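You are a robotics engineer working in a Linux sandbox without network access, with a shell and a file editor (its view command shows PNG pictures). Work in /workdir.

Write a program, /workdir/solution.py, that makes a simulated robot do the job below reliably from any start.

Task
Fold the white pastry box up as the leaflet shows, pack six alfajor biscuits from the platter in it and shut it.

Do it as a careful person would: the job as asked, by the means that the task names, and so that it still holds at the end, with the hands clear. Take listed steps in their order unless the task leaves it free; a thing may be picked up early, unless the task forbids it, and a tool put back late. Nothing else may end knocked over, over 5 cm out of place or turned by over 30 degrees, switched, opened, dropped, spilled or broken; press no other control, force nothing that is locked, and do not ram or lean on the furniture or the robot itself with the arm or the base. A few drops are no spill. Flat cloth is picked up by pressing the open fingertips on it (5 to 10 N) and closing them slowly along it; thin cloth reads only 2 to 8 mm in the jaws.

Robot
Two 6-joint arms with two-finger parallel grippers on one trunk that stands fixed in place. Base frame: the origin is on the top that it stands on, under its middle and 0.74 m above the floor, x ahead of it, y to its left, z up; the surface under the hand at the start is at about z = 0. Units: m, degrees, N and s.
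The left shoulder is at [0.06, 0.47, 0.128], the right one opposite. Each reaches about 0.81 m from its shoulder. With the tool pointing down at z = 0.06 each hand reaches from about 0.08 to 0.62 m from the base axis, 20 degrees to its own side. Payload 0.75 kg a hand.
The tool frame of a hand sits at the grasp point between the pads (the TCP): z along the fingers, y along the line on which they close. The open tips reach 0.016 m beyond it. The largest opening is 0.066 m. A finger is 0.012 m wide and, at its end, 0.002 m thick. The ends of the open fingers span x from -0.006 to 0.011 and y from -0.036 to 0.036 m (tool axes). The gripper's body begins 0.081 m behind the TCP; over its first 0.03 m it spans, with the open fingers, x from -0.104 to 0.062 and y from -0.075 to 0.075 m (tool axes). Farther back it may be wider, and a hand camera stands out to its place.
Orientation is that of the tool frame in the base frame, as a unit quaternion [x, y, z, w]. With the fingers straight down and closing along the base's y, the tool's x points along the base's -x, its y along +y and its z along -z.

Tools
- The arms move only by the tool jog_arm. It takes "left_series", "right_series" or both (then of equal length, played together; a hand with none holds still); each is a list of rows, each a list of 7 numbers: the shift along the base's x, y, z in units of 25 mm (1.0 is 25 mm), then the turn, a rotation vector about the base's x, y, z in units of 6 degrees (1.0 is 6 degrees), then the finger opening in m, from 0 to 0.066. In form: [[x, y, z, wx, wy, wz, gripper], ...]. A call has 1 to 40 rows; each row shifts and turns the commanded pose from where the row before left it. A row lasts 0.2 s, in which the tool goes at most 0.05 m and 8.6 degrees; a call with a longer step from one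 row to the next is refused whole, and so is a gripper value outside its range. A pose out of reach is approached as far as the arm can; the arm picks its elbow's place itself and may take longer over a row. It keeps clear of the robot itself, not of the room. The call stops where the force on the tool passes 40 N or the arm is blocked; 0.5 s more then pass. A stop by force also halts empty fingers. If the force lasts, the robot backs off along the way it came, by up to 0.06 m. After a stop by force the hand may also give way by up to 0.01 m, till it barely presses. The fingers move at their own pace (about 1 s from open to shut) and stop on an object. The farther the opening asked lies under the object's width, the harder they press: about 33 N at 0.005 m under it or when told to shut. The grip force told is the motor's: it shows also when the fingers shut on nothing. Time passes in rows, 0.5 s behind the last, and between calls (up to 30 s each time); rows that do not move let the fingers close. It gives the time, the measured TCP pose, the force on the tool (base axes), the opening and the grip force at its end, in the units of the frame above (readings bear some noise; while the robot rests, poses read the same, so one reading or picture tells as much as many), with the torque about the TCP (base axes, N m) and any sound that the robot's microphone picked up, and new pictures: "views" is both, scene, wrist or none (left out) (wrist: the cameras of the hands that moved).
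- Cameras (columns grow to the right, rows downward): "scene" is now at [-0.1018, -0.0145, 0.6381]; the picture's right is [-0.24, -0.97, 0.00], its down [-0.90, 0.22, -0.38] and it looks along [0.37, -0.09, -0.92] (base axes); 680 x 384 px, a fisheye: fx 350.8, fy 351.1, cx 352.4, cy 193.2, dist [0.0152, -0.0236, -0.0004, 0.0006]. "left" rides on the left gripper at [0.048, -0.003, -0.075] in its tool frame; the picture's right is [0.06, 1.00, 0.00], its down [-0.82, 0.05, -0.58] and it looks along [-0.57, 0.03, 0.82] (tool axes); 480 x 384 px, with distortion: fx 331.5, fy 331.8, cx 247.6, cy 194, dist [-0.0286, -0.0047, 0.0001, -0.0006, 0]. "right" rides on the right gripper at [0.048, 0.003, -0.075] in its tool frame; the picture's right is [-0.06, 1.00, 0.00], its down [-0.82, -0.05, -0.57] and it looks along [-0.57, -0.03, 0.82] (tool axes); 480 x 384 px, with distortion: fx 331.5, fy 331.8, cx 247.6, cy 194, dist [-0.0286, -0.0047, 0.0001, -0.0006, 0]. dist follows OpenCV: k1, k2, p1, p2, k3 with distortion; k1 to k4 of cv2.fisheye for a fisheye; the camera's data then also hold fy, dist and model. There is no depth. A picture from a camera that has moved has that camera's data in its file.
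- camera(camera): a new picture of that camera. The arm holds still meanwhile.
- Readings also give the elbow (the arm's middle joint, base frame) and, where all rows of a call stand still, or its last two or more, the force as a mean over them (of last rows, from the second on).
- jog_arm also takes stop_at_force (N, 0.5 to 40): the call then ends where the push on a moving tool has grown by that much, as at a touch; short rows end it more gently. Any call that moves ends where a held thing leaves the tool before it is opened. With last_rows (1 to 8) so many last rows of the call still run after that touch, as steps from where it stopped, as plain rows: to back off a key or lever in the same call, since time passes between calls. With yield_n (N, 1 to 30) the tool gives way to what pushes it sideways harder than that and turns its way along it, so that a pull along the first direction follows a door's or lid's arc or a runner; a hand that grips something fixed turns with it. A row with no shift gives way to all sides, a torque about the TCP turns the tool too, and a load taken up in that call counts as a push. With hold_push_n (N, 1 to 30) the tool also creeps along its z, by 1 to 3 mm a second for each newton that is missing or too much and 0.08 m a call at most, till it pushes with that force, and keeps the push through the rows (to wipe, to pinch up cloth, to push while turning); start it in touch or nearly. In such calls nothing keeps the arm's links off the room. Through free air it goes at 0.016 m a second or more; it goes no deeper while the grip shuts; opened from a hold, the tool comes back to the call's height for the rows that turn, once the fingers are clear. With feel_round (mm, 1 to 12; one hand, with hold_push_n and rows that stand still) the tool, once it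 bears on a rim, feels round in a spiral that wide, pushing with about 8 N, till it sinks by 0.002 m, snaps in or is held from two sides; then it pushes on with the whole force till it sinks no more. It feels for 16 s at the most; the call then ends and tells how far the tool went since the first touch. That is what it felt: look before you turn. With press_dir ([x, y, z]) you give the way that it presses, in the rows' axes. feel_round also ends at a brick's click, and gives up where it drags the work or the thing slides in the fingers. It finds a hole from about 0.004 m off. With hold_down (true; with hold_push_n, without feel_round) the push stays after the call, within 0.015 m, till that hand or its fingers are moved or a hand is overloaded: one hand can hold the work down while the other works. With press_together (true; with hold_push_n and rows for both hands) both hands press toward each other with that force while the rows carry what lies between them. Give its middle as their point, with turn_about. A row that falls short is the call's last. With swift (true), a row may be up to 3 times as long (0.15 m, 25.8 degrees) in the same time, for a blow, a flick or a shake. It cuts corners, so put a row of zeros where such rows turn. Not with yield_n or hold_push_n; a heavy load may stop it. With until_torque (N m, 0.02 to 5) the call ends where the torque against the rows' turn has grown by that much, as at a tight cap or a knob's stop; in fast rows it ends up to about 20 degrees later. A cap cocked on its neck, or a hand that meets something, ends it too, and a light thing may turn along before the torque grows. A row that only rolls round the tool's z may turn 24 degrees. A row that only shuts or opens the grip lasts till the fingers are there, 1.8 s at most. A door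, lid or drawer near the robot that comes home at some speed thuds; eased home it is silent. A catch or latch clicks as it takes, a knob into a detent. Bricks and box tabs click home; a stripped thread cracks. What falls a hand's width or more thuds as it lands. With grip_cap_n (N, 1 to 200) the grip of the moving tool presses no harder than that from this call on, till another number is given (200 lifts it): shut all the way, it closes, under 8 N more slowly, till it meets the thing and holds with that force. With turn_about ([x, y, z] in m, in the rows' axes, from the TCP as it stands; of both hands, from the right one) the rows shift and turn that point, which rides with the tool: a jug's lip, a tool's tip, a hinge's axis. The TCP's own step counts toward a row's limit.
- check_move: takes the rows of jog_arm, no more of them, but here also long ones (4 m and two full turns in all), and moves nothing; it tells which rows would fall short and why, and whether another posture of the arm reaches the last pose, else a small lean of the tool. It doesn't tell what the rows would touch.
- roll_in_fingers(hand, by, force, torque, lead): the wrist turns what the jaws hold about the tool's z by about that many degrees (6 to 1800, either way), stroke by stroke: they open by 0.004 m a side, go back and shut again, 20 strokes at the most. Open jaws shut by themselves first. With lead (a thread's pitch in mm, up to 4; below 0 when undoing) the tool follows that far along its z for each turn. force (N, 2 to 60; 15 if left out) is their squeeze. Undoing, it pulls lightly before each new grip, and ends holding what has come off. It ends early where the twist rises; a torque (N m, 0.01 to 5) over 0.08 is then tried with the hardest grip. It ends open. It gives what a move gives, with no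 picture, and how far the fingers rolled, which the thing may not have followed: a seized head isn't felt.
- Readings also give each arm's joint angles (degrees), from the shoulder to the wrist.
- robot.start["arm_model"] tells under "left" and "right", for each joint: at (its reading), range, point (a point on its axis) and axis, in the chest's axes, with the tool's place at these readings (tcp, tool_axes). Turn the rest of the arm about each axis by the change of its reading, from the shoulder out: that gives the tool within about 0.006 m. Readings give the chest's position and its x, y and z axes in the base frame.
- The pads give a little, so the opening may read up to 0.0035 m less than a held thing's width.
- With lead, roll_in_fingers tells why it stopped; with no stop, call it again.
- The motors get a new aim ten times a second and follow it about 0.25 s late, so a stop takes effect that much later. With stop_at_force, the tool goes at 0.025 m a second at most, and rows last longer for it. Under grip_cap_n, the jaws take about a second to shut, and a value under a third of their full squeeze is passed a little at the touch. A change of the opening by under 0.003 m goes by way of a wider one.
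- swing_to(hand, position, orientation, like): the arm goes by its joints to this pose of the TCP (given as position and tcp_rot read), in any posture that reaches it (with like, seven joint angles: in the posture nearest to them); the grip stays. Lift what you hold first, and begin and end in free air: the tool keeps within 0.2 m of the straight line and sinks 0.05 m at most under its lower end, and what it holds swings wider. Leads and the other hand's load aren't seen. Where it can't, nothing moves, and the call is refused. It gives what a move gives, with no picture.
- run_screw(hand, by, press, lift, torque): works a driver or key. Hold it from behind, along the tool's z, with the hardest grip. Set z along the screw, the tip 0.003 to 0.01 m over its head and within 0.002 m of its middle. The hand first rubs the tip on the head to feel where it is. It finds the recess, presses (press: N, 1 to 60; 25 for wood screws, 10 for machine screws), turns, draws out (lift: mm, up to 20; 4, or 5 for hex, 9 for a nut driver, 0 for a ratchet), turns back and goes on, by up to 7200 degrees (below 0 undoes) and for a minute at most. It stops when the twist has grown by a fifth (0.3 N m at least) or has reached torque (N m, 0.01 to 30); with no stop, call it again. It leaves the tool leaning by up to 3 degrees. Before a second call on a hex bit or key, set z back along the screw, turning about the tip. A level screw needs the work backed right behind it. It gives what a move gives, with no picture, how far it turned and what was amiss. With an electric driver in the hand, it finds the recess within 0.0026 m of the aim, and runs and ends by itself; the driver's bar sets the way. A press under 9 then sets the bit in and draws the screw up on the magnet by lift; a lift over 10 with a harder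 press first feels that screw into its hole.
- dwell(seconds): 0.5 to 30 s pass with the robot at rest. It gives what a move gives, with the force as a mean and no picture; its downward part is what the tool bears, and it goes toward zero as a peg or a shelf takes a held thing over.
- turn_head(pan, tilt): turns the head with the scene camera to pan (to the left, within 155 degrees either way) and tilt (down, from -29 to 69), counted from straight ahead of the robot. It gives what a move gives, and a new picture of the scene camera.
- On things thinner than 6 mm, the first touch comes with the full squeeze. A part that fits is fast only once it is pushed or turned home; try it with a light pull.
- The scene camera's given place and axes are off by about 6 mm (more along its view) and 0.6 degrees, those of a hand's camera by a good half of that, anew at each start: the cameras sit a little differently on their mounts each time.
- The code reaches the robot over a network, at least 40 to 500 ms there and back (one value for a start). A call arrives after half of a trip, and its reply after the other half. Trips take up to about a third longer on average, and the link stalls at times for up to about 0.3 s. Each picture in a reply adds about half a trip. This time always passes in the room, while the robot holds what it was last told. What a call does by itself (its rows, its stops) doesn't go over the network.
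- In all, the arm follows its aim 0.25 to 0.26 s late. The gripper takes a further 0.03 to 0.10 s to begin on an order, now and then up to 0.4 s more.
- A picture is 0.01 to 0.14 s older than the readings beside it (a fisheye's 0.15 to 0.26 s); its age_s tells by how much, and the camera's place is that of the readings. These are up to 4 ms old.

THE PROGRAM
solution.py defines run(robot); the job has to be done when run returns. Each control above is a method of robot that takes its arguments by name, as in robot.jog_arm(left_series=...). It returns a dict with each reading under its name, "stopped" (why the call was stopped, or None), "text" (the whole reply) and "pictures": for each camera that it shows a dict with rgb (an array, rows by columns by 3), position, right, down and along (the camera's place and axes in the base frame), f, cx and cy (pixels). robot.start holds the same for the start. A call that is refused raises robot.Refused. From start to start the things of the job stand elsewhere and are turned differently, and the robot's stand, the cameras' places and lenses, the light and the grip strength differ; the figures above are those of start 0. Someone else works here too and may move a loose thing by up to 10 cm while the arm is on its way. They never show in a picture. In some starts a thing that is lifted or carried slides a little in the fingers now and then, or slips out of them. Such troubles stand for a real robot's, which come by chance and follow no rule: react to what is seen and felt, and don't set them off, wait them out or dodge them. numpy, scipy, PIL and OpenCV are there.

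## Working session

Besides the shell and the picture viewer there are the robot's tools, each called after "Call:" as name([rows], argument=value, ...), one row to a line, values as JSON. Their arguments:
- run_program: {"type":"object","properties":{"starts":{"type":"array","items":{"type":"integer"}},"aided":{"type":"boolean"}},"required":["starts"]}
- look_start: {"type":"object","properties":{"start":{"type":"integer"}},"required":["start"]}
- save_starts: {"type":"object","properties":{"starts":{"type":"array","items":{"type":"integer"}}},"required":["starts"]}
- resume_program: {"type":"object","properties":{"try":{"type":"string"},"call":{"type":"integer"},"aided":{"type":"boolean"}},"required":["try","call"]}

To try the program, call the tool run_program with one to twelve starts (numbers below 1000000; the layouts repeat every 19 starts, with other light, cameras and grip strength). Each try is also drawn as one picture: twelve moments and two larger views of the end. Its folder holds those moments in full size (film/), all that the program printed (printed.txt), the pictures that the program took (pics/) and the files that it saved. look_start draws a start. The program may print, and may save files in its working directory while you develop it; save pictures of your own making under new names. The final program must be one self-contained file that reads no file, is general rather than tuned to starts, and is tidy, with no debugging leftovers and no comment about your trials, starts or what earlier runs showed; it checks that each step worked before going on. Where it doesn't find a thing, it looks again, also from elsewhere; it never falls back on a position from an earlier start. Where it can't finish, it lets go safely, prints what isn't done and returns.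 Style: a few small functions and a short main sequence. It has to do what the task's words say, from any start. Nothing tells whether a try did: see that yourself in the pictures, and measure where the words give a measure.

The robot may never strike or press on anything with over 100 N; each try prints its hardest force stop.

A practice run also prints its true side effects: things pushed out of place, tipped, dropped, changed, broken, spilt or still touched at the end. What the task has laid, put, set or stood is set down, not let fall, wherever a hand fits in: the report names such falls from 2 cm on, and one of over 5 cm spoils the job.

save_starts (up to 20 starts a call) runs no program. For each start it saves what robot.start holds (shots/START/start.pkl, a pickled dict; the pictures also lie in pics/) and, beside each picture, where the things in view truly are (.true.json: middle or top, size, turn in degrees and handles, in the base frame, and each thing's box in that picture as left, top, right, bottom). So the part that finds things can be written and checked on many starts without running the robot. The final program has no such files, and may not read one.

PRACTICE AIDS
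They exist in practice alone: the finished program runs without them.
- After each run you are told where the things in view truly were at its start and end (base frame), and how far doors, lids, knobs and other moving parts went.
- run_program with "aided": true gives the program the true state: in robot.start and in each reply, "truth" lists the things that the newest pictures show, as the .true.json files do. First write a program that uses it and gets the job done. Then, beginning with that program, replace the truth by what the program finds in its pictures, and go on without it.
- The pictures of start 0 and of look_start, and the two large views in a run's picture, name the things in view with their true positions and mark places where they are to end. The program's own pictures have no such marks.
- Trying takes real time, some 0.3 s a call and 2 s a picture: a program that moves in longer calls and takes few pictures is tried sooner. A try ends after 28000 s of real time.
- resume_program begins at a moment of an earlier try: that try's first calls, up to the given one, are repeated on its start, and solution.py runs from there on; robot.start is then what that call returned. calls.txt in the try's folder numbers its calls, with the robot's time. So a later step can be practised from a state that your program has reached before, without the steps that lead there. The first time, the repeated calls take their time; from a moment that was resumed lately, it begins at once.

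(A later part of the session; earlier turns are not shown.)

```bash
cd /workdir; cat src/a_arm.py src/b_box.py
```

```text
"""Fold the pastry box, pack six alfajores in it and shut it.

Lengths are in mm and card angles in degrees. The work is planned in a frame with the platter on the
robot's left; with the platter on the right, all readings and commands are mirrored.
"""
from collections import namedtuple
from copy import copy
from itertools import permutations

import cv2
import numpy as np
from scipy.ndimage import map_coordinates
from scipy.spatial.transform import Rotation

UP = np.array([0, 0, 1.])


class Trouble(Exception):
    """A step did not go as planned."""


# ---------------------------------------------------------------- geometry

def sin(degrees):
    return np.sin(np.radians(degrees))


def cos(degrees):
    return np.cos(np.radians(degrees))


def heading(degrees):
    return np.array([cos(degrees), sin(degrees)])


def wrap(degrees):
    return (degrees + 180) % 360 - 180


def size(v):
    return np.linalg.norm(v, axis=-1)


def unit(v):
    return np.asarray(v) / size(v)[..., None]


def turn(vector):
    return cv2.Rodrigues(np.array(vector, float))[0]


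def rotvec(matrix):
    return Rotation.from_matrix(matrix).as_rotvec()


def yawed(degrees):
    return turn(np.radians(degrees) * UP)


# ---------------------------------------------------------------- arms

JOINT_AXES = np.eye(3)[[2, 1, 1, 0, 1, 0]]
LINKS = np.array([[0, 0, 0], [59.55, 0, 300], [300, 0, 0], [0, 0, 0], [0, 0, 0], [200, 0, 0]])
TOOL_AXES = np.array([[0, 0, 1.], [0, 1, 0], [-1, 0, 0]])
FINGERTIP = np.array([4, 0, 16.])                    # between the ends of the fingers, in the tool frame
GIVE = np.radians([.32, .21, .15, .42, .45, .8])     # of each joint under 1 N m

# Fingertip place, tool axes, opening, force to exert, and the least number of rows to get there.
Aim = namedtuple('Aim', 'place axes opening force rows', defaults=(None, None, None, (0, 0, 0), 1))


def chain(side, joints):
    """The TCP, the tool axes, and a point on and the direction of each joint axis."""
    place, axes, points, directions = np.array([60, 470. * side, 128]), np.eye(3), [], []
    for angle, axis, link in zip(joints, JOINT_AXES, LINKS):
        points.append(place)
        directions.append(axes @ axis)
        axes = axes @ turn(angle * axis)
        place = place + axes @ link
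    return place, axes @ TOOL_AXES, np.array(points), np.array(directions)


def joints_for(side, tcp, axes):
    """The joint angles, elbow up, for a pose of the TCP."""
    x, y, z = tcp - 200 * axes[:, 2] - [60, 470 * side, 128]
    upper, bend, span = size(LINKS[1]), np.arctan2(59.55, 300), size([x, y, z])
    if span > upper + 304:
        raise Trouble('the place is out of reach')
    span = min(span, upper + 299.9)
    waist = np.arctan2(y, x)
    shoulder = np.arctan2(np.hypot(x, y), z) - np.arccos((upper**2 + span**2 - 300**2) / (2 * upper * span)) - bend
    elbow = np.pi / 2 - np.arccos((upper**2 + 300**2 - span**2) / (600 * upper)) + bend
    w = turn([0, -shoulder - elbow, 0]) @ turn(-waist * UP) @ axes @ TOOL_AXES.T
    return np.array([waist, shoulder, elbow, np.arctan2(w[1, 0], -w[2, 0]),
                     np.arccos(np.clip(w[0, 0], -1, 1)), np.arctan2(w[0, 1], w[0, 2])])


def sag_and_friction(tcp, axes, points, directions):
    """How far each joint sags under the arm's weight, and how far it trails by friction."""
    torque = np.zeros(6)
    for centre, mass, joints in ((.35 * points[1] + .65 * points[2], .8, 2),
                                 (.47 * points[2] + .53 * points[3], .65, 3),
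                                 (tcp + axes @ [-12, 0, -125], .9, 6)):
        torque[:joints] += (directions * np.cross(centre - points, -9.81e-3 * mass * UP)).sum(1)[:joints]
    return (np.radians(torque * [0, .148, .1, 0, 0, 0]),
            np.radians([.15, .544, .327, .124, .207, .11] + abs(torque) * [0, .076, .022, 0, 0, 0]))


class Arm:
    """Turns aims for the fingertips into rows that allow for sag, friction and the joints' zero errors."""

    def __init__(self, side, mirror, reply):
        self.side, self.mirror = side, mirror
        self.name = 'left' if side * mirror[1, 1] > 0 else 'right'
        self.zero = np.zeros(6)      # error of each joint reading
        self.mount = np.zeros(6)     # shift and turn of the hand camera
        self.read(reply)
        self.opening = min(66., max(0., self.width))
        self.anchor()

    def read(self, reply):
        axes = self.mirror @ Rotation.from_quat(reply[self.name + '_tcp_rot']).as_matrix() @ self.mirror
        self.reading = joints_for(self.side, self.mirror @ reply[self.name + '_position'] * 1000, axes)
        self.width = reply[self.name + '_grip_width'] * 1000
        self.felt = self.mirror @ reply[self.name + '_wrist_force']      # joint friction included

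    def anchor(self):
        """Plan on from where the arm is, as the robot does after a stop."""
        self.joints, self.sent = self.reading + self.zero, chain(self.side, self.reading)[:2]
        self.trail, self.load, self.bias, self.force = np.zeros(6), np.zeros(6), np.zeros(6), np.zeros(3)

    def rezero(self):
        """Plan on from where the arm is, after its zero errors have been estimated anew."""
        self.joints = self.reading + self.zero

    def planned(self):
        tcp, axes = chain(self.side, self.joints)[:2]
        return tcp + axes @ FINGERTIP, axes

    def measured(self):
        tcp, axes = chain(self.side, self.reading + self.zero)[:2]
        return tcp + axes @ FINGERTIP, axes

    def learn(self):
        """After a move through free air, take what it missed by into account for the next ones."""
        (aim, aim_axes), (place, axes) = self.planned(), self.measured()
        if size(place - aim) < 9:
            tcp, _, points, directions = chain(self.side, self.joints)
            miss = self.reading + self.zero - self.joints
            self.bias += .7 * miss @ np.hstack([np.cross(directions, tcp - points), directions])
        else:
            self.sent = (self.sent[0] + place - aim - (axes - aim_axes) @ FINGERTIP, axes @ aim_axes.T @ self.sent[1])

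    def path(self, *aims, step=25, swing=5.5):
        """Straight lines through the aims, in steps of at most so many mm and degrees."""
        last, path = Aim(*self.planned(), self.opening, self.force), []
        for aim in aims:
            aim = Aim(*[np.asarray(old if new is None else new, float) for old, new in zip(last, aim)])
            rotation = rotvec(aim.axes @ last.axes.T)
            rows = np.ceil(max(aim.rows, size(aim.place - last.place) / step, np.degrees(size(rotation)) / swing,
                               size(aim.force - last.force) / 8))
            for t in np.arange(1, rows + 1) / rows:
                path.append(Aim(last.place + t * (aim.place - last.place), turn(t * rotation) @ last.axes,
                                last.opening + t * (aim.opening - last.opening),
                                last.force + t * (aim.force - last.force)))
            last = aim
        return path

    def row(self, aim):
        """The row of jog_arm that leads to the next point of a path."""
        joints = joints_for(self.side, aim.place - aim.axes @ FINGERTIP, aim.axes)
        links = chain(self.side, joints)
        sag, friction = sag_and_friction(*links)
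        load = GIVE * (np.cross(links[3], aim.place - links[2]) @ aim.force) / 1000
        self.trail = np.clip(self.trail - 8 * (joints + load - self.joints - self.load), -friction, friction)
        self.joints, self.load, self.opening, self.force = joints, load, aim.opening, aim.force
        tcp, axes = chain(self.side, joints - self.zero - self.trail - sag + load)[:2]
        tcp, axes = tcp - self.bias[:3], turn(-self.bias[3:]) @ axes
        shift, rotation = tcp - self.sent[0], np.degrees(rotvec(axes @ self.sent[1].T))
        self.sent = tcp, axes
        return np.r_[self.mirror @ shift / 25, self.mirror[1, 1] * self.mirror @ rotation / 6,
                     np.clip(aim.opening / 1000, 0, .066)]

    def bulk(self):
        """Spheres (x, y, z, radius) that cover the arm, for telling what it hides."""
        tcp, axes, points, _ = chain(self.side, self.reading + self.zero)
        links = [[*a + t * (b - a), 50] for a, b in zip(points[1:3], points[2:4]) for t in np.linspace(0, 1, 7)]
        gap = self.width / 2
        hand = [(0, 0, -200, 50), (0, 0, -150, 50), (-70, 0, -108, 48), (35, 0, -90, 38), (0, 55, -96, 42),
                (0, -55, -96, 42)] + [(5, s * (gap + r / 2), z, r) for s in (-1, 1)
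                                      for z, r in ((10, 12), (-8, 16), (-30, 22), (-60, 30))]
        return links + [[*tcp + axes @ ball[:3], ball[3]] for ball in hand] + [[*points[0, :2], 10, 105]]


# ---------------------------------------------------------------- the box

def both_halves(*points):
    return [(-points[0][0], points[0][1]), *points, *[(-x, y) for x, y in points[:0:-1]]]


def cut_blank():
    """Parent and outline of each panel of the flat blank (x to its right, y toward the lid), hinge first."""
    panels = {
        'floor': (None, both_halves((89, -66.5), (89, 66.8))),
        'front wall': ('floor', both_halves((90.5, -66.5), (90.5, -116.5))),
        'wall top': ('front wall', both_halves((86.4, -116.5), (86.4, -123.4))),
        'inner wall': ('wall top', both_halves((86.4, -123.4), (83.5, -169.5), (67.5, -169.5), (65.5, -172.4),
                                               (32.5, -172.4), (30.5, -169.5))),
        'back wall': ('floor', both_halves((89.3, 66.8), (89.3, 116.8))),
        'lid': ('back wall', both_halves((85.2, 116.8), (85.2, 239.3))),
        'flap': ('lid', both_halves((80.6, 239.3), (68.5, 281.3)))}
    for name, sign in (('far', -1), ('near', 1)):
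        for part, parent, outline in (
                ('side', 'floor', [(89, -63.2), (89, 63.2), (139.4, 63.2), (139.4, -63.2)]),
                ('front ear', name + ' side', [(92.4, -63.2), (137.4, -63.2), (137.4, -102), (127.3, -121.3), (92.4, -121.3)]),
                ('back ear', name + ' side', [(92.4, 63.2), (137.4, 63.2), (137.4, 102), (127.3, 122), (92.4, 122)]),
                ('wing', 'lid', [(85, 235.1), (85, 123.8), (100.9, 131.5), (114.9, 148.6), (126.7, 171.2), (126.7, 218.6)])):
            panels[f'{name} {part}'] = parent, [(sign * x, y) for x, y in outline]
    return {name: (parent, np.array(outline, float)) for name, (parent, outline) in panels.items()}


PANELS = cut_blank()
CARD = 3             # thickness
MAP_SCALE, MAP_MIDDLE = 2, 600


def draw_blank():
    image = np.full((2 * MAP_MIDDLE, 2 * MAP_MIDDLE), 255, np.uint8)
    for index, (_, outline) in enumerate(PANELS.values()):
        cv2.fillPoly(image, [np.round(outline * MAP_SCALE + MAP_MIDDLE).astype(np.int32)], index)
    return image


BLANK_MAP = draw_blank()


def panel_at(points):
    """Index of the panel at each point of the flat blank, 255 off the blank."""
    cells = np.clip(np.round(points[..., :2] * MAP_SCALE + MAP_MIDDLE), 0, 2 * MAP_MIDDLE - 1).astype(int)
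    return BLANK_MAP[cells[..., 1], cells[..., 0]]


def rim_points():
    """Panel index, place and outward direction of points spread along the rims of all panels."""
    rows = []
    for index, (_, outline) in enumerate(PANELS.values()):
        ends = np.roll(outline, -1, 0)
        sense = np.sign((outline[:, 0] * ends[:, 1] - outline[:, 1] * ends[:, 0]).sum())
        for a, b in zip(outline, ends):
            count, (dx, dy) = int(size(b - a) / 4.5), sense * unit(b - a)
            rows += [[index, *a + (b - a) * (i + .5) / count, 0, dy, -dx, 0] for i in range(count)]
    rows = np.array(rows)
    return rows[:, 0].astype(int), rows[:, 1:4], rows[:, 4:]


RIM_PANEL, RIM_PLACE, RIM_OUT = rim_points()
RIM_IS_CUT = panel_at(RIM_PLACE + RIM_OUT) == 255


def flat_hinge(name):
    """The middle of a panel's hinge and the way from there into the panel, on the flat blank."""
    outline = PANELS[name][1]
    middle, (dx, dy) = outline[:2].mean(0), unit(outline[1] - outline[0])
    return np.array([*middle, CARD / 2]), np.array([dy, -dx, 0]) * np.sign((outline[2] - middle) @ [dy, -dx])


HINGES = {name: flat_hinge(name) for name in PANELS}


class Box:
    """Where the box lies and how far each of its creases is folded."""

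    def __init__(self, pose):
        self.pose = np.array(pose, float)      # x, y, yaw
        self.angle = dict.fromkeys(PANELS, 0.)

    @property
    def axes(self):
        return yawed(self.pose[2])

    def at(self, *point):
        return np.array([*self.pose[:2], 0]) + self.axes @ np.hstack(point)

    def tool(self, toward, lean, closing, camera):
        """Tool axes: leaning so as to point toward a direction of the box, closing along another,
        with the hand camera looking toward a third."""
        z = unit([*toward, 0]) * sin(lean) - UP * cos(lean)
        y = unit([*closing, 0] - z * (z[:2] @ closing))
        y *= -np.sign(np.cross(y, z)[:2] @ camera)
        return self.axes @ np.column_stack([np.cross(y, z), y, z])

    def frames(self):
        """For each panel, the turn and shift that take points of the flat blank to their present place."""
        frames = {'floor': (self.axes, self.at(0, 0, 0))}
        for name, (parent, _) in list(PANELS.items())[1:]:
            (axes, shift), (middle, out) = frames[parent], HINGES[name]
            fold = turn(np.radians(self.angle[name]) * np.array([out[1], -out[0], 0]))
            frames[name] = axes @ fold, shift + axes @ (middle - fold @ middle)
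        return frames

    def hinge(self, name, along=0):
        """A point on a panel's hinge, and the outward and upward directions of the unfolded panel."""
        (axes, shift), (middle, out) = self.frames()[PANELS[name][0]], HINGES[name]
        return shift + axes @ (middle + along * abs(np.cross(out, UP))), axes @ out, axes[:, 2]

    def rims(self):
        """The rim points in the base frame, midway through the card, and each one's panel axes."""
        axes, shifts = (np.array(part)[RIM_PANEL] for part in zip(*self.frames().values()))
        return shifts + np.einsum('nij,nj->ni', axes, RIM_PLACE + CARD / 2 * UP), axes

    def first_hit(self, eye, points, skip=None):
        """How far along the line from the eye (0) to each point (1) it first meets card."""
        nearest = np.full(len(points), np.inf)
        for index, (axes, shift) in enumerate(self.frames().values()):
            start, rays = (eye - shift) @ axes, (points - eye) @ axes
            t = (CARD / 2 - start[2]) / (rays[:, 2] + 1e-9)
            hit = (t > 0) & (panel_at(start + t[:, None] * rays) == index) & (skip != index)
            nearest[hit] = np.minimum(nearest, t)[hit]
        return nearest

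    def edges(self, eye):
        """The rim points that show as an edge from the eye, a step outward from each, and their panels."""
        points, axes = self.rims()
        rays, out, face = unit(points - eye), np.einsum('nij,nj->ni', axes, RIM_OUT), axes[:, :, 2]
        points = points - CARD / 2 * face * np.sign((face * rays).sum(1))[:, None]
        across = unit(np.cross(np.cross(face, out), rays))
        across *= np.sign((across * out).sum(1))[:, None]
        against_table = np.isinf(self.first_hit(eye, points + 4 * across))
        shows_cut = RIM_IS_CUT & ((out * rays).sum(1) < -.45)
        shown = (against_table | shows_cut) & (self.first_hit(eye, points, RIM_PANEL) > .992)
        return points[shown], across[shown], RIM_PANEL[shown]
```

```bash
cd /workdir; cat src/f_fold.py
```

```text
# ---------------------------------------------------------------- folding the tray

SIDES = {'far': -1, 'near': 1}


def hold(rig, arm, spot, axes, opening=0, force=27):
    """Presses the box on the table at a spot of it, till the arm reads about this force."""
    rig.over(arm, rig.box.at(*spot, CARD + 7), axes, opening, height=68)
    rig.go(arm, Aim(rig.box.at(*spot, CARD), rows=2), Aim(force=-(force - 10) * UP))
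    for _ in range(2):
        if abs(force - arm.felt[2]) > 3:
            rig.go(arm, Aim(force=arm.force - np.clip(force - arm.felt[2], -8, 8) * UP))


def peel(rig, arm, name, length, along, inward, push, top=26, lean=12, opening=66, camera=(0, -1)):
    """Pushes on an edge of a flat panel with one fingertip and raises it till it stays a little off the table."""
    def at(angle, gap=0, push=0, lift=0, rows=1):
        fold = turn(np.radians(angle) * np.cross(out, up))
        return Aim(hinge + fold @ (length * out - gap * way) - CARD / 2 * up + opening / 2 * across, axes, opening,
                   fold @ (push * way + lift * up), rows)
    holder = rig.other(arm)
    hinge, out, up = rig.box.hinge(name, along)
    way, axes, held = rig.box.axes @ [*inward, 0], rig.box.tool(inward, lean, inward, camera), holder.force
    across = axes[:, 1] * np.sign(axes[:, 1] @ way)
    rig.over(arm, at(0, gap=9).place + 7 * up, axes, opening)
    rig.go(arm, at(0, gap=7, lift=-3, rows=2), at(0, gap=2, lift=-3, rows=2))
    rig.together({arm: [at(0, push=push, lift=-6, rows=4)], holder: [Aim(force=held - push / 2 * way, rows=4)]})
    rig.go(arm, at(0, push=push, lift=2, rows=3), *[at(a, push=push, lift=3) for a in np.linspace(0, top, top // 4)[1:]])
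    rig.together({arm: [Aim(rows=4), at(top, gap=10)], holder: [Aim(force=held, rows=4)]})
    rig.box.angle[name] = .547 * top - 6


def behind(hinge, angle, radius, axes, force=0, gap=0, rows=1):
    """The aim that has the shut fingertips behind a panel when it stands at this angle."""
    point, out, up = hinge
    normal = up * cos(angle) - out * sin(angle)
    back = CARD / 2 + gap + abs(normal @ axes[:, :2]) @ [5.75, 2]
    return Aim(point + radius * (out * cos(angle) + up * sin(angle)) - back * normal, axes, 0, force * normal, rows)


def bend(rig, name, length, axes, top, along=0, slow=1):
    """Gets under a raised panel and folds it to the top angle, of which it keeps about half."""
    arm, hinge = rig.back, rig.box.hinge(name, along)
    point, out, up = hinge
    rig.over(arm, point + (length + 10) * out + 5 * up, axes, 0)
    rig.go(arm, Aim(point + (length + 6) * out - up, force=-2 * up, rows=2),
           Aim(point + (length - 4) * out - up, force=-2 * up - 3 * out, rows=2))
    rig.go(arm, *[behind(hinge, a, length - min(9, 2 + a / 3), axes, 6) for a in range(15, 91, 15)])
    rig.go(arm, *[behind(hinge, a, length - 9, axes, np.interp(a, [130, 150, 175], [6, 12, 16]), rows=slow if a > 130 else 1)
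                  for a in np.arange(top, 90, -6)[::-1]])
    rig.go(arm, *[behind(hinge, a, length - 12, axes, gap=3) for a in np.linspace(top, .45 * top, 8)[1:]])
    rig.box.angle[name] = .547 * min(top, 172) - 4.4


def fold_side(rig, effort, side):
    box, sign, name = rig.box, SIDES[side], side + ' side'
    hold(rig, rig.front, (-44 * sign, -15), box.tool((0, 1), 25, (1, 0), (0, 1)), opening=30)
    if box.angle[name] < 10:
        peel(rig, rig.back, name, 50.4, 5, (-sign, 0), 17 + 2 * effort)
    bend(rig, name, 50.4, box.tool((-sign, 0), 20, (1, 0), (0, -1)), 158, along=35, slow=4)
    box.angle.update({side + ' front ear': -35, side + ' back ear': -35})


def fold_ear(rig, effort, side, end):
    def axes(angle):
        lean = [-sign * np.interp(angle, [-40, 20, 45, 110], [0, 17, 17, 0]),
                np.interp(angle, [-40, 45], [20, 25]) if end == 'front'
                else -np.interp(angle, [-40, 45, 90, 140], [3, 15, 15, 3])]
        return box.tool(lean, size(lean), (0, 1), (-1 if end == 'front' else -sign, 0))

    def at(angle, posture, **options):
        hinge = box.hinge(name, sign * np.interp(angle, [-40, 20, 90], [3, -12, -9]))
        return behind(hinge, angle, np.interp(angle, [-40, 30], [40, 49]), axes(posture), **options)
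    box, sign, name, top = rig.box, SIDES[side], f'{side} {end} ear', 168
    arm, holder = rig.arms if end == 'front' else rig.arms[::-1]
    y, lean = (22, 17) if end == 'front' else (-40, 33)
    hold(rig, holder, (-50 * sign, y), box.tool((.4 * sign, holder.side), lean, (0, 1), (-sign, 0)), force=16)
    rig.over(arm, *at(-80, -80)[:3])
    rig.go(arm, *[at(a, a, force=2) for a in np.linspace(-60, 60, 9)])
    rig.go(arm, *[at(a, a, force=2) for a in np.linspace(60, top, 9)[1:]])
    rig.go(arm, *[at(a, 180, gap=3) for a in np.linspace(top, 80, 6)[1:]])
    box.angle[name] = .547 * top - 4.4


def square_sides(rig, effort):
    """Pushes both sides upright again; folding the ears has spread them."""
    box = rig.box
    work = {rig.back: (box.hinge('far side'), box.tool((1, 0), 9, (0, 1), (-1, 0))),
            rig.front: (box.hinge('near side'), box.tool((-1, 1.5), 20, (0, 1), (-1, 0)))}
    for arm, (hinge, axes) in work.items():
        rig.over(arm, *behind(hinge, 62, 42, axes, gap=11)[:3])
    rig.together({arm: [behind(hinge, a, 38, axes, 2) for a in (70, 78, 86, 93, 93)] for arm, (hinge, axes) in work.items()})
    rig.together({arm: [behind(hinge, a, 38, axes, gap=2) for a in (88, 80, 70)] for arm, (hinge, axes) in work.items()})
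    box.angle.update({'far side': 87, 'near side': 87})


def lift_front(rig, effort):
    """Raises the front strip by its side edge, which leaves its upper two creases unbroken."""
    hold(rig, rig.back, (30, 10), rig.box.tool((0, -1), 25, (0, 1), (-1, 0)))
    peel(rig, rig.front, 'front wall', 90, -84.3, (1, 0), 15 + 2 * effort, top=44)


def front_finger(box, tip, lean, opening, force=(0, 0), rows=1):
    """The aim that has the lower fingertip at a point (outward, up) from the front wall's hinge."""
    hinge, *plane = box.hinge('front wall', 15)
    return Aim(hinge + (tip + opening / 2 * heading(180 - lean)) @ plane, box.tool((0, 1), lean, (0, 1), (1, 0)),
               opening, np.asarray(force) @ plane, rows)


def raise_front(rig):
    """Swings the front strip upright by its end, then slides the shut fingers down to the front wall."""
    def at(wall, margin, gap=0, rows=1):
        return front_finger(rig.box, 103 * heading(wall) - margin * heading(82) + [2 + gap, 0], 25, 0, rows=rows)
    arm, wall = rig.front, rig.box.angle['front wall']
    margin = min(24, 103 * sin(wall) - 4)
    rig.over(arm, *at(wall, margin, gap=14)[:3])
    rig.go(arm, at(wall, margin, gap=1, rows=2), *[at(a, margin) for a in np.linspace(wall, 78, 9)[1:]])
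    rig.go(arm, at(80, 70), front_finger(rig.box, np.array([CARD / 2, 30]), 25, 0, (-3, 0)), step=15)


def roll_front(rig):
    """One finger keeps the front wall up while the other rolls the inner wall over the ears and down."""
    def at(over, opening, lean, force, radius, rows=1):
        normal, closing = heading(180 + over), heading(180 - lean)
        tip = (50 * heading(90) + 6.9 * heading(90 + over * max(.5, 1 - over / 240)) + radius * heading(90 + over)
               - normal * (CARD / 2 + 2 * max(0, normal @ closing)))
        opening = (CARD / 2 - tip[0]) / cos(lean) if opening is None else opening
        push = force * normal if over <= 90 else (-2, force * normal[1] - 2)
        return front_finger(rig.box, tip - opening * closing, lean, opening, push, rows)
    arm, (_, out, up) = rig.front, rig.box.hinge('front wall')
    rig.go(arm, at(0, 52, 25, 3, 16, rows=5))
    for over in range(10, 91, 10): rig.go(arm, at(over, 56, 25, 7, np.interp(over, [40, 90], [18, 36])))
    for over, lean, force in ((105, 22, 10), (120, 18, 14), (135, 14, 17), (150, 10, 20), (165, 6, 24), (180, 3, 0)):
        rig.go(arm, at(over, None, lean, force, 39, rows=2))
    rig.go(arm, Aim(opening=3, force=-2 * out - 2 * up, rows=3))
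    rig.go(arm, Aim(opening=30, rows=4))
    rig.box.angle.update({'front wall': 90, 'wall top': 80, 'inner wall': 99})


def press_front(rig, effort):
    """Presses the front wall down till its tabs click into the floor."""
    box, arm = rig.box, rig.front
    rig.over(arm, box.at(0, -61, 66), box.tool((0, 1), 12, (1, 0), (0, 1)), 0)
    rig.go(arm, Aim(box.at(0, -61, 54), rows=3), Aim(force=-12 * UP, rows=3))
    rig.go(arm, Aim(force=-(24 + 3 * effort) * UP, rows=3))
    rig.go(arm, Aim(rows=2), Aim(box.at(0, -64, 66)), Aim(box.at(0, -120, 76)))


def fold_front(rig, effort):
    hold(rig, rig.back, (-42, 8), rig.box.tool((.4, -1), 25, (0, 1), (-1, 0)))
    raise_front(rig)
    roll_front(rig)
    press_front(rig, effort)
```

```bash
cd /workdir; cat src/d_rig.py src/e_prep.py
```

```text
# ---------------------------------------------------------------- the robot at the box

class Rig:
    """The two arms, the cameras and what is known of the box.

    The front hand is on the platter's side, where the box's front will be; the back hand is on the lid's side.
    """

    def __init__(self, robot, reply, flip=1):
        self.robot, self.reply, self.mirror = robot, reply, np.diag([1., flip, 1.])
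        self.front, self.back = self.arms = Arm(1, self.mirror, reply), Arm(-1, self.mirror, reply)
        self.head = np.zeros(6)      # shift and turn of the scene camera
        self.box = Box([200, 0, 0])
        self.scene = None            # the latest view of the scene camera
        self.heard = ''

    def other(self, arm):
        return self.back if arm is self.front else self.front

    def play(self, paths, free=False, **options):
        """Takes the arms along their paths together. Free paths touch nothing."""
        count = max(map(len, paths.values()))
        full = [paths.get(arm) or arm.path(Aim(force=arm.force)) for arm in self.arms]
        done = slips = 0
        while done < count:
            rows, sources = [], []
            while done < count and len(rows) < 36:
                row = np.array([arm.row(path[min(done, len(path) - 1)]) for arm, path in zip(self.arms, full)])
                parts = int(max(size(row[:, :3]).max() / 1.95, size(row[:, 3:6]).max() / 1.4)) + 1
                row[:, :6] /= parts
                rows, sources, done = rows + [row] * parts, sources + [done] * parts, done + 1
            series = {arm.name + '_series': np.array(rows)[:, i].tolist() for i, arm in enumerate(self.arms)}
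            self.reply = self.robot.jog_arm(**series, **options)
            self.heard += str(self.reply.get('heard', ''))
            stop = self.reply['stopped'] or ' '.join(key for key in self.reply if 'reach' in key)
            for arm in self.arms:
                arm.read(self.reply)
                if stop:
                    arm.sent = chain(arm.side, arm.reading)[:2]
            if 'left the tool' in stop and slips < 3:
                done, slips = sources[int(stop.split()[3]) - 1], slips + 1
            elif stop:
                for arm in self.arms:
                    arm.anchor()
                raise Trouble(stop)
        for arm in paths if free else ():
            arm.learn()

    def go(self, arm, *aims, step=25, swing=5.5, **options):
        self.play({arm: arm.path(*aims, step=step, swing=swing)}, **options)

    def together(self, aims, step=25, swing=5.5, **options):
        self.play({arm: arm.path(*aims[arm], step=step, swing=swing) for arm in aims}, **options)

    def travel(self, arm, place, axes, opening, height=72):
        """Aims that lead up to a clear height, over to the place and down to it."""
        start, start_axes = arm.planned()
        ends = np.array([[*p[:2], max(height, p[2])] for p in (start, place)])
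        first, last = (joints_for(arm.side, p - a @ FINGERTIP, a) for p, a in zip(ends, (start_axes, axes)))
        count = int(max(size(ends[1] - ends[0]) / 32, np.degrees(size(rotvec(axes @ start_axes.T))) / 7,
                        np.degrees(abs(last - first).max()) / 7.5)) + 1
        across = [Aim(ends[0] + t * (ends[1] - ends[0]), chain(arm.side, first + t * (last - first))[1], opening)
                  for t in np.arange(1, count + 1) / count]
        rise = [Aim(start + 6 * UP, rows=2), Aim(ends[0])] if start[2] < height - 6 else []
        return [*[Aim(rows=2)] * int(arm.force.any()), *rise, *across, Aim(place, rows=4)]

    def over(self, arm, place, axes, opening, height=72):
        self.go(arm, *self.travel(arm, place, axes, opening, height), step=35, swing=8, free=True)

    def lift(self, *arms, height=72):
        self.together({arm: [*[Aim(rows=2)] * int(arm.force.any()),
                             Aim(np.maximum(arm.planned()[0], [-np.inf, -np.inf, height]))] for arm in arms}, free=True)

    def park(self, *arms):
        """Takes hands out of each other's way and out of the scene camera's view of the box."""
        aims = {}
        for arm in arms:
            axes = np.array([[0, -1., 0], [-1, 0, 0], [0, 0, -1]]) * [arm.side, arm.side, 1] * [-1, -1, 1]
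            place = np.array([280, 280 if arm is self.front else -370, 150.])
            aims[arm] = self.travel(arm, place, axes, 40, max(72, arm.planned()[0][2]))
        self.together(aims, step=35, swing=8, free=True)

    def view(self, arm=None):
        """A new picture of the scene camera, or of an arm's hand camera."""
        name = arm.name if arm else 'scene'
        picture = self.robot.camera(camera=name)['pictures'][name]
        return View(picture, self.mirror, arm.mount if arm else self.head, self.arms, arm)

    def find_box(self):
        """Brings the box's pose up to date, searching the whole table if it isn't where it was."""
        for attempt in range(3):
            self.scene, known = self.view(), self.box.pose.copy()
            if track(self.box, self.scene) > .5:
                return
            self.box.pose[:] = known
            search(self.box, self.scene)
            if track(self.box, self.scene, (6, 4, 3, 2, 2)) > .45 - .1 * attempt:
                return
            self.box.pose[:] = known
            self.park(*self.arms)
        raise Trouble('the box is not to be seen')

    def attempt(self, action, *arguments):
        """Does an action as far as it goes, takes both hands away and looks at the box."""
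        try:
            action(self, *arguments)
        except Trouble as trouble:
            print(f'{action.__name__}: {trouble}')
        self.lift(*self.arms)
        self.park(*self.arms)
        self.find_box()

    def look_at(self, arm, point, distance, axes):
        """A picture of a point from the hand camera, with the fingers open."""
        self.over(arm, point + axes @ (FINGERTIP - HAND_CAMERA - distance * HAND_CAMERA_AXIS), axes, 66, height=62)
        return self.view(arm)


# ---------------------------------------------------------------- getting ready

FIRST_PLACE = np.array([186, -140, 180.])      # x, y, yaw of the box while its far side is folded
FAR_LIMIT = 392                                # the box is kept nearer than this, on the table and off the leaflet

# Views of the flat blank: spot for the front hand and for the back hand, distance, and the arguments of Box.tool.
SURVEY = [((40, -60), (40, 80), 290, (0, 1), 10, (0, 1), (1, 0)),
          ((0, -40), (0, 20), 330, (0, 1), 5, (1, 0), (0, 1)),
          ((-40, -60), (-40, 100), 290, (0, 1), 10, (0, 1), (-1, 0)),
          ((-90, -120), (-80, 180), 180, (0, 1), 10, (0, 1), (-1, 0)),
          ((-90, -100), (-90, 10), 210, (0, 1), 38, (0, 1), (-1, 0)),
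          ((-95, 90), (-95, -90), 240, (0, 1), 30, (1, 0), (0, 1)),
          ((-95, -90), (-95, 100), 190, (-1, 0), 20, (1, 0), (0, 1)),
          ((80, -90), (80, 100), 190, (1, 0), 20, (1, 0), (0, 1)),
          ((80, -120), (80, 125), 180, (0, 1), 10, (0, 1), (1, 0))]
ZERO_SPREAD = np.radians([.7, .6, .7, 2, 2, 3])
MOUNT_SPREAD = np.array([3.3, 2, 3.3, *np.radians([.35] * 3)])
HEAD_SPREAD = np.array([5, 5, 8, *np.radians([.5] * 3)])


def begin(robot):
    """Clears the view, finds the platter's side and the flat blank."""
    rig = Rig(robot, robot.start)
    rig.park(*rig.arms)
    robot.turn_head(pan=0, tilt=64)
    rig.find_box()
    x, y, yaw = rig.box.pose
    if np.median(find_biscuits(rig.scene)[:5, 1]) < y:
        rig = Rig(robot, rig.reply, flip=-1)
        rig.box.pose[:] = x, -y, 180 - yaw
        rig.park(*rig.arms)
        rig.find_box()
    return rig


def survey(rig, arm, count):
    """Pictures of the blank from one hand, and their mean, in which only the fingers stay sharp."""
    nominal, way, views = Box(FIRST_PLACE), np.array([1, arm.side]), []
    for *spots, distance, toward, lean, closing, camera in SURVEY[:count]:
        axes = nominal.tool(toward * way, lean, closing, camera * way)
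        views.append(rig.look_at(arm, nominal.at(*spots[arm is rig.back], 0), distance, axes))
    rig.park(arm)
    fingers = copy(views[0])
    fingers.blue = np.mean([view.blue for view in views], 0)
    return views, fingers


def align_roughly(box, arm, views, fingers):
    """First guesses for a hand camera's place on its mount and for the arm's zero errors."""
    seek(arm.mount[:3], MOUNT_SPREAD[:3],
         lambda width: fingers.contrast(FINGER_RIMS, INTO_FINGERS * (.6 + 1.5 * width), fingers.on_mount()))
    for reach in (10, 6, 4, 3):
        solve([(arm.mount, 0, MOUNT_SPREAD)], [finger_misses(fingers, reach)], reach / 3)
    edges = [(view, *visible_edges(box, view)[:2]) for view in views[:3]]
    seek(arm.zero, ZERO_SPREAD,
         lambda width: sum(view.contrast(points[::2], across[::2] * (2 + 8 * width)) for view, points, across in edges))


def calibrate(rig, count):
    """Fits the cameras' places and the joints' zero errors to so many pictures a hand of the flat blank."""
    box = rig.box
    for _ in range(3):
        views, hands, unknowns = [rig.scene], [], [(box.pose, box.pose.copy(), [10, 10, 4]), (rig.head, 0, HEAD_SPREAD)]
        for arm in rig.arms:
            own, fingers = survey(rig, arm, count)
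            align_roughly(box, arm, own, fingers)
            views, hands = views + own, hands + [fingers]
            unknowns += [(arm.zero, 0, ZERO_SPREAD), (arm.mount, 0, MOUNT_SPREAD)]
            for reach in (14, 10, 7, 5, 3, 3, 2):
                solve(unknowns, [edge_misses(box, view, reach) for view in views]
                      + [finger_misses(view, 3, weight=3 * count) for view in hands], reach / 3)
            arm.rezero()
        share = [edge_share(box, view, 3) for view in views[1:]]
        pose = box.pose.copy()
        rig.find_box()
        if min(np.mean(share[:count]), np.mean(share[count:])) > .6 and size(box.pose - pose) < 2:
            return
    raise Trouble('the hand cameras do not agree on where the blank lies')


def platter_edge(view):
    """How near to the box's side of the table the platter comes."""
    biscuits = find_biscuits(view)[:6]
    biscuits = biscuits[biscuits[:, 3] > .6 * biscuits[0, 3], :2]
    centre, (width, length), angle = cv2.minAreaRect(np.float32(biscuits))
    return cv2.boxPoints((centre, (width + 76, length + 76), angle))[:, 1].min()


def clear_of(edge, box, pose):
    """The nearest pose with this yaw in which the box keeps off the platter and the far limit."""
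    reach = ((box.rims()[0] - box.at(0, 0, 0)) @ box.axes @ yawed(pose[2]).T).max(0)
    return np.minimum(pose, [FAR_LIMIT - reach[0], edge - 12 - reach[1], np.inf])


def drag(rig, poses, spots):
    """Presses the box with both hands at these spots of it and slides it through the poses."""
    def place(arm, pose):
        return Box(pose).at(*spots[arm], CARD)
    box, way = rig.box, [rig.box.pose.copy(), *poses]
    axes = {arm: Box(FIRST_PLACE).tool((0, arm.side), 22, (0, 1), (-1, 0)) for arm in rig.arms}
    rig.together({arm: rig.travel(arm, place(arm, box.pose) + 10 * UP, axes[arm], 0) for arm in rig.arms},
                 step=35, swing=8, free=True)
    rig.together({arm: [Aim(place(arm, box.pose), rows=2), Aim(force=-12 * UP)] for arm in rig.arms})
    rig.together({arm: [Aim(place(arm, pose), force=-12 * UP + 6 * unit(place(arm, pose) - place(arm, last) + 1e-6),
                            rows=max(size(place(a, pose) - place(a, last)) for a in rig.arms) // 12 + 1)
                        for last, pose in zip(way, way[1:])] for arm in rig.arms}, step=12)
    box.pose[:] = way[-1]


def press_spots(box, poses):
    """Where the hands press to slide the box through the poses: far apart, and where the arms have room."""
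    def cramp(spot, side):
        places = tracks[spot]
        span = size(places - [60, 470 * side])
        return np.maximum(0, [140 - places[:, 0], places[:, 0] - 330, span - 610, 235 - span]).sum(0).max()

    def merit(pair):
        apart = tracks[pair[0]] - tracks[pair[1]]
        return (min(size(apart[0]), 260) + 2 * min(apart[:, 1].min(), 120)
                - 4 * cramp(pair[0], 1) - 4 * cramp(pair[1], -1))
    spots = [(0, -6), (0, 160), (0, 215)]
    if not any(box.angle.values()):
        spots += [(s * x, y) for s in (-1, 1) for x, y in ((55, -145), (55, -92), (115, -88), (117, 0), (115, 90), (60, 165))]
    tracks = {spot: np.array([Box(pose).at(*spot, 0)[:2] for pose in [box.pose, *poses]]) for spot in spots}
    return max(permutations(spots, 2), key=merit)


def bring_box(rig, goal):
    """Slides the box to the goal, stroke by stroke, unless it is there."""
    box = rig.box
    for stroke in range(9):
        edge = platter_edge(rig.scene)
        box.pose[2] = goal[2] + wrap(box.pose[2] - goal[2])
        miss = clear_of(edge, box, goal) - box.pose
        if abs(miss[0]) < 7 + stroke and abs(miss[1]) < 10 + stroke and abs(miss[2]) < 4 + stroke / 2:
            return
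        swing = np.clip(1.15 * miss[2], -45, 45)
        poses = [clear_of(edge, box, [*goal[:2], box.pose[2] + t * swing]) for t in np.linspace(0, 1, 6)]
        rig.attempt(drag, poses, dict(zip(rig.arms, press_spots(box, poses))))
    raise Trouble('the box does not slide to the working place')
```

```bash
cd /workdir; cat src/g_lid.py src/h_pack.py dev/x2.py dev/y1.py dev/state.py dev/mk2.sh dev/last.sh
```

```text
# ---------------------------------------------------------------- the lid

def fold_wing(rig, effort, side):
    box, sign, name = rig.box, SIDES[side], side + ' wing'
    hold(rig, rig.front, (-20 * sign, 165), box.tool((0, 1), 35, (1, 0), (0, 1)), opening=24, force=22)
    if box.angle[name] < 10:
        peel(rig, rig.back, name, 41.7, 10.5, (-sign, 0), 17 + 2 * effort, top=28)
    bend(rig, name, 41.7, box.tool((-sign, 0), 20, (1, 0), (0, -1)), 176, along=25.5)


def upright(box, lean, way=-1):
    """Tool axes that lean and close in the box's lengthwise plane, pointing to its front (-1) or its back (1)."""
    return box.tool((0, way), lean, (0, 1), (-1, 0))


def fold_flap(rig, effort):
    box = rig.box
    hold(rig, rig.front, (0, 155), upright(box, 31, 1), force=26)
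    if box.angle['flap'] < 10:
        peel(rig, rig.back, 'flap', 42, 0, (0, -1), 14 + 2 * effort, top=36, lean=14, opening=30, camera=(-1, 0))
    bend(rig, 'flap', 42, upright(box, 30), 98)


def lid_point(wall, lid, length=122.5):
    """The point (y, z) so far along the lid, for these angles of the back wall and the lid."""
    return [66.8, CARD / 2] + 50 * heading(wall) + length * heading(wall + lid)


def lift_lid(rig):
    """Lifts the lid by its flap, so that it stays far enough off the table for a finger."""
    def grip(wall, lid, flap, opening=0, out=0, rows=1):
        tip = lid_point(wall, lid) + (20 + out) * heading(wall + lid + flap)
        return Aim(box.at(0, *tip), upright(box, 90 - wall - lid - flap), opening, rows=rows)
    box, arm, flap = rig.box, rig.back, rig.box.angle['flap']
    rig.over(arm, *grip(0, 0, flap, 26, out=30)[:3])
    rig.go(arm, grip(0, 0, flap, 26))
    rig.go(arm, grip(0, 0, flap, rows=4))
    for quarter in np.linspace(0, 1, 13)[1:].reshape(4, 3):
        rig.go(arm, *[grip(46 * t, 18 * t, flap - 8 * t) for t in quarter], step=15)
    rig.go(arm, *[grip(21 + 25 * t, 6 + 12 * t, flap - 8 * t) for t in (.8, .6, .4, .2, 0)])
    rig.go(arm, grip(21, 6, flap, 26, rows=3), grip(21, 6, flap, 26, out=32))
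    box.angle.update({'back wall': 21, 'lid': 6})


def raise_back(rig, effort):
    """Pushes the back wall upright from under the lid; let go, it comes about half way back."""
    def at(wall, lid, lean, force=0, gap=0):
        face = max(107 - lean, wall + lid)
        normal = heading(face + 90)
        tip = lid_point(wall, lid) - 59 * heading(face) - (3.5 + gap) * normal
        return Aim(box.at(0, *tip), upright(box, lean), 0, box.axes @ [0, *force * normal])
    box, arm = rig.box, rig.back
    hold(rig, rig.front, (0, -6), upright(box, 25, 1), force=22)
    if box.angle['back wall'] < 15:
        lift_lid(rig)
    wall, lid = box.angle['back wall'], box.angle['lid']
    rig.over(arm, box.at(0, 235, 135), upright(box, 30), 0, height=135)
    rig.go(arm, Aim(box.at(0, 262, 75), upright(box, 53)), at(wall, lid, 53, gap=18), at(wall, lid, 53, gap=4))
    for stage in ((33, 6, 56, 2), (45, 9, 58, 2), (58, 10, 55, 3), (72, 11, 52, 4), (84, 12, 50, 5), (90, 12, 50, 6)):
        rig.go(arm, at(*stage), step=10)
    rig.go(arm, *[at(*stage, gap=2) for stage in ((75, 10, 50), (60, 7, 54), (45, 3, 58), (36, 0, 58))], step=15)
    rig.go(arm, Aim(box.at(0, 225, 90), upright(box, 50)), Aim(box.at(0, 255, 110), upright(box, 25)))
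    box.angle.update({'back wall': 41, 'lid': 3})


def push_lid(box, wall, lid, length, lean, force=0, gap=0, rows=1):
    """The aim that has the upper of the open fingers against the outside of the lid."""
    normal = heading(max(107 - lean, wall + lid) + 90)
    back = CARD / 2 + gap + 2 * (wall + lid + lean < 180)
    tip = lid_point(wall, lid, length) - back * normal + 33 * heading(-lean)
    return Aim(box.at(0, *tip), upright(box, lean), 66, box.axes @ [0, *force * normal], rows)


def straddle_lid(box, lid, force=2):
    """The aim that has one finger on the upright back wall and the other on the lid."""
    low, along = np.array([68.5, 42]), heading(90 + lid)
    start = lid_point(90, lid, 0) + CARD / 2 * heading(lid) - low
    span = start + along * (np.sqrt((start @ along)**2 + 66**2 - start @ start) - start @ along)
    return Aim(box.at(0, *low + span / 2), upright(box, np.degrees(np.arctan2(span[1], -span[0]))), 66,
               box.axes @ [0, *force * heading(180 + lid)], 2)


def press_flap(box, lid, flap, radius, force=0, gap=0):
    """The aim that has the fingertips on the outside of the flap while the back wall is upright."""
    normal = heading(180 + lid + flap)
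    tip = lid_point(90, lid) + radius * heading(90 + lid + flap) - (CARD + gap) * normal
    return Aim(box.at(0, *tip), box.tool((0, 1), 55, (1, 0), (0, 1)), 44, box.axes @ [0, *force * normal], 2)


def shut_lid(rig, effort):
    """The back hand swings the lid over while the front hand first holds the box and then tucks the flap in."""
    box, front, back = rig.box, rig.front, rig.back
    wall, lid, flap = (box.angle[name] for name in ('back wall', 'lid', 'flap'))
    rig.over(front, box.at(0, -60, 65), box.tool((0, 1), 45, (1, 0), (0, 1)), 44, height=80)
    rig.go(front, Aim(box.at(0, -60, 57), rows=2), Aim(force=-22 * UP))
    rig.over(back, box.at(0, 255, 110), upright(box, 25), 66, height=110)
    rig.go(back, Aim(box.at(0, 225, 80), upright(box, 50)), push_lid(box, wall, lid, 66, 59, gap=10, rows=4),
           push_lid(box, wall, lid, 62, 59))
    for stage in ((58, 8, 62, 59, 2), (72, 12, 62, 59, 3), (84, 16, 62, 56, 4), (90, 24, 61, 52, 4),
                  (90, 38, 61, 47, 3), (90, 48, 60, 42, 3)):
        rig.go(back, push_lid(box, *stage), step=10)
    rig.go(back, straddle_lid(box, 55))
    ready = press_flap(box, 55, flap, 32, gap=10)
    rig.go(front, Aim(rows=2), Aim(box.at(0, -95, 70)), Aim(box.at(0, -100, 125), ready.axes), ready)
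    for lid, *stage in ((55, flap, 32, 0), (55, 68, 31, 2), (55, 85, 29, 4), (58, 100, 27, 5), (64, 102, 26, 5),
                        (70, 102, 25, 5), (74, 100, 24, 5)):
        rig.together({front: [press_flap(box, lid, *stage)], back: [straddle_lid(box, lid)]})
    rig.go(front, Aim(front.planned()[0] + box.axes @ [0, -25, 12], rows=3))
    for lid in (80, 85, 91):
        rig.go(back, straddle_lid(box, lid, 5))
    rig.go(back, Aim(rows=3))
    box.angle.update({'back wall': 89, 'lid': 93, 'flap': 86})


# ---------------------------------------------------------------- packing

# Where each biscuit goes in the box, the way the fingers close there and how far the hand leans off the side wall.
BEDS = ((-54, 27, 0, 10), (54, 27, 0, -10), (-54, -23, 0, 10), (54, -23, 0, -10), (0, 27, 30, 0), (0, -23, 30, 0))


def pick(rig, biscuit):
    """Takes a biscuit up gently; tells whether it is held."""
    arm, axes = rig.front, Box(FIRST_PLACE).tool((1, 0), 0, (1, 0), (0, 1))
    rig.over(arm, np.array([*biscuit[:2], 46]), axes, 66, height=66)
    seen = find_biscuits(rig.view(arm), biscuit[:3], half=45, cell=.75)
    if not len(seen) or size(seen[0, :2] - biscuit[:2]) > 25:
        return False
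    rig.go(arm, Aim([*seen[0, :2], 36], opening=58, rows=2), Aim([*seen[0, :2], 14], rows=3), free=True)
    rig.go(arm, Aim(opening=0), Aim(rows=3), grip_cap_n=3.5)
    return 36 < arm.width < 45


def lay(rig, bed):
    """Sets the held biscuit down in its bed."""
    (x, y, yaw, lean), arm = bed, rig.front
    place, axes = rig.box.at(x, y, 9.5 + .3 * abs(lean)), rig.box.tool((-1, 0), lean, heading(yaw), (0, 1))
    rig.over(arm, place + 22 * UP, axes, 0, height=66)
    rig.go(arm, Aim(place, rows=4), free=True)
    rig.go(arm, Aim(opening=46), Aim(), Aim(place - 22 * axes[:, 2], rows=2), Aim(place - 56 * axes[:, 2]))


def pack(rig):
    biscuits = find_biscuits(rig.scene)[:6]
    for biscuit, bed in zip(biscuits[np.argsort(biscuits[:, 1])], BEDS):
        if pick(rig, biscuit):
            lay(rig, bed)
    rig.go(rig.front, Aim(opening=44), grip_cap_n=200)


TRAY_PLACE=np.array([224,-140,180.]); WING_PLACE=np.array([185,-22,180.]); LID_PLACE=np.array([235,-22,187.])
def step(rig,place,action,*args,name=None,low=0):
    box=rig.box
    for effort in range(2):
        if place is not None: bring_box(rig,place)
        rig.heard=''; say('##',action.__name__,*args,effort)
        rig.attempt(action,effort,*args)
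        if FAKE: return
        st=_truth(rig,_W.log[-1][2])[0]
        if action is not square_sides:
            c=(0,190,0) if action in(fold_wing,fold_flap) else (0,0,20)
            rig.look_at(rig.front,box.at(*c),340,box.tool((0,1),25 if c[1] else -25,(1,0),(0,1) if c[1] else (0,1))) if 0 else None
        say('##  end',rig.heard,' '.join(f'{_ab(n)}={st.get(n,0):.0f}' for n in PANELS if abs(st.get(n,0))>2))
        if not name: return
        for n in PANELS:
            if n in st and (n==name or (action is fold_side and n.startswith(args[0])) or action is fold_front and 'wall' in n): box.angle[n]=st[n]
        if st.get(name,box.angle[name])>low: return
    raise Trouble(name)
def run(robot):
    rig=begin(robot)
    def cal(n):
        calibrate(rig,n); say('## cal',*[_v(np.degrees(a.zero),1)+_v(a.mount[:3],1) for a in rig.arms],_v(rig.head[:3]))
    cal(3)
    bring_box(rig,FIRST_PLACE)
    cal(9)
    step(rig,FIRST_PLACE,fold_side,'far',name='far side',low=70)
    step(rig,TRAY_PLACE,fold_side,'near',name='near side',low=70)
    for end in ('back','front'):
        for side in SIDES: step(rig,TRAY_PLACE,fold_ear,side,end,name=f'{side} {end} ear',low=70)
    step(rig,TRAY_PLACE,square_sides)
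    step(rig,TRAY_PLACE,fold_front,name='inner wall',low=90)
    for side in SIDES: step(rig,WING_PLACE,fold_wing,side,name=side+' wing',low=75)
    step(rig,LID_PLACE,fold_flap,name='flap',low=30)
    step(rig,LID_PLACE,raise_back)
    say('## pack'); rig.attempt(pack)
    rig.look_at(rig.front,rig.box.at(0,0,20),300,rig.box.tool((0,1),0,(1,0),(0,1)))
    step(rig,None,shut_lid)


def peel(rig, arm, name, length, along, inward, push, top=26, lean=12, opening=66, camera=(0, -1)):
    def at(angle, gap=0, push=0, lift=0, rows=1):
        fold = turn(np.radians(angle) * np.cross(out, up))
        return Aim(hinge + fold @ (length * out - gap * way) - CARD / 2 * up + opening / 2 * across, axes, opening,
                   fold @ (push * way + lift * up), rows)
    holder = rig.other(arm)
    hinge, out, up = rig.box.hinge(name, along)
    way, axes, held = rig.box.axes @ [*inward, 0], rig.box.tool(inward, lean, inward, camera), holder.force
    across = axes[:, 1] * np.sign(axes[:, 1] @ way)
    rig.over(arm, at(0, gap=9).place + 7 * up, axes, opening)
    rig.go(arm, at(0, gap=7, lift=-3, rows=2), at(0, gap=2, lift=-3, rows=2))
    rig.go(arm, at(0, push=push, lift=-6, rows=4))
    for l in (-3,0,2): rig.go(arm, at(0, push=push, lift=l))
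    for a in (1,2,3,5,7,10,14,18,24,30,36,44): rig.go(arm, at(a, push=push, lift=2))
    rig.go(arm, Aim(rows=4), at(top, gap=10))
def run(robot):
    rig=restored(robot); rig.over(rig.front,np.array([280,100,100.]),rig.front.planned()[1],40); rig.over(rig.back,np.array([280,-250,100.]),rig.back.planned()[1],40)
    hold(rig, rig.back, (40, -35), rig.box.tool((-.3, -1), 30, (0, 1), (-1, 0)))
    peel(rig, rig.front, 'front wall', 80, -85, (1, 0), 7, top=44)


STATE={'flip': np.float64(-1.0), 'pose': [226.09997062906987, -137.49132270478242, 179.14244960078807], 'angle': {'floor': 0.0, 'front wall': 0.0, 'wall top': 0.0, 'inner wall': 0.0, 'back wall': 0.0, 'lid': 0.0, 'flap': 0.0, 'far side': 84.6, 'far front ear': 86.3, 'far back ear': 85.1, 'far wing': 0.5, 'near side': 82.3, 'near front ear': 85.3, 'near back ear': 86.1, 'near wing': 0.4}, 'head': [-0.19537002280826027, -1.8003841912499325, -1.7007134029825357, 0.0028272923607819593, -0.008671749614631893, -0.01133542672789904], 'zero': [[-0.027278489062173162, 0.00034360959633130837, -0.004851925229569769, 0.039267294809777586, -0.01583919162522903, 0.03160538033630381], [-0.01418313135863442, 0.005316403942246938, -0.002226262911244426, -0.010640259474077764, 0.043874906363723605, -0.0051455988062874755]], 'mount': [[-0.28308037827625926, -5.473222517206387, -5.64367521504199, 0.0003573082427779089, -0.001004058271791217, 0.0026759003642951446], [4.515931330409829, 2.6762267824741106, -2.097961853181794, 0.00654157791725339, 0.002646290327388552, 0.0029197067299707477]], 'cmd': {'left': ([283.5959503104819, 360.3657166138981, 168.9375395854926], [[0.012750005390153038, 0.9989012427190355, 0.04509705818472068], [0.999755199059977, -0.011919345402172422, -0.01864057825630417], [-0.01808256937209776, 0.045323685855728296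, -0.998808682473954]]), 'right': ([277.84435771698827, -285.4362866919305, 159.01577254030838], [[-0.07851017417056842, -0.9969131484450282, 0.0005718471177037319], [-0.9964706883874167, 0.07849239459102529, 0.0297508180740206], [-0.029703867364595776, 0.0017659130176776712, -0.9995571828638916]])}, 'truth': {'far side': 84.6, 'far back ear': 85.1, 'far front ear': 86.3, 'far wing': 0.5, 'back wall': 0.0, 'front wall': 0.0, 'lid': -0.0, 'tilt': 0, 'near side': 82.3, 'near back ear': 86.1, 'near front ear': 85.3, 'near wing': 0.4, 'flap': 0.5, 'wall top': 0.0, 'inner wall': -0.0}}
def restored(robot):
    S=STATE; rig=Rig(robot,robot.start,S['flip']); rig.box.pose[:]=S['pose']; rig.box.angle.update(S['angle']); rig.head[:]=S['head']
    for a,z,m in zip(rig.arms,S['zero'],S['mount']):
        a.zero[:]=z; a.mount[:]=m; a.anchor(); p,R=map(np.array,S['cmd'][a.name]); a.sent=rig.mirror@p,rig.mirror@R@rig.mirror
        sag,fr=sag_and_friction(*chain(a.side,a.joints)); a.trail=np.clip(a.reading-sag-joints_for(a.side,*a.sent),-fr,fr)
    _truth.__defaults__[0].update(S['truth']); rig.find_box(); return rig
cd /workdir; cat src/*.py "$@" dev/wrap.py > solution.py; python3 -m py_compile solution.py
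d=$(ls -d /workdir/runs/* | tail -1); echo $d; sed 's/fold_//g; s/ t[0-9]* / /; s/  */ /g; s/(the readings.*one//' $d/log.txt | cut -c1-${1:-150}
```

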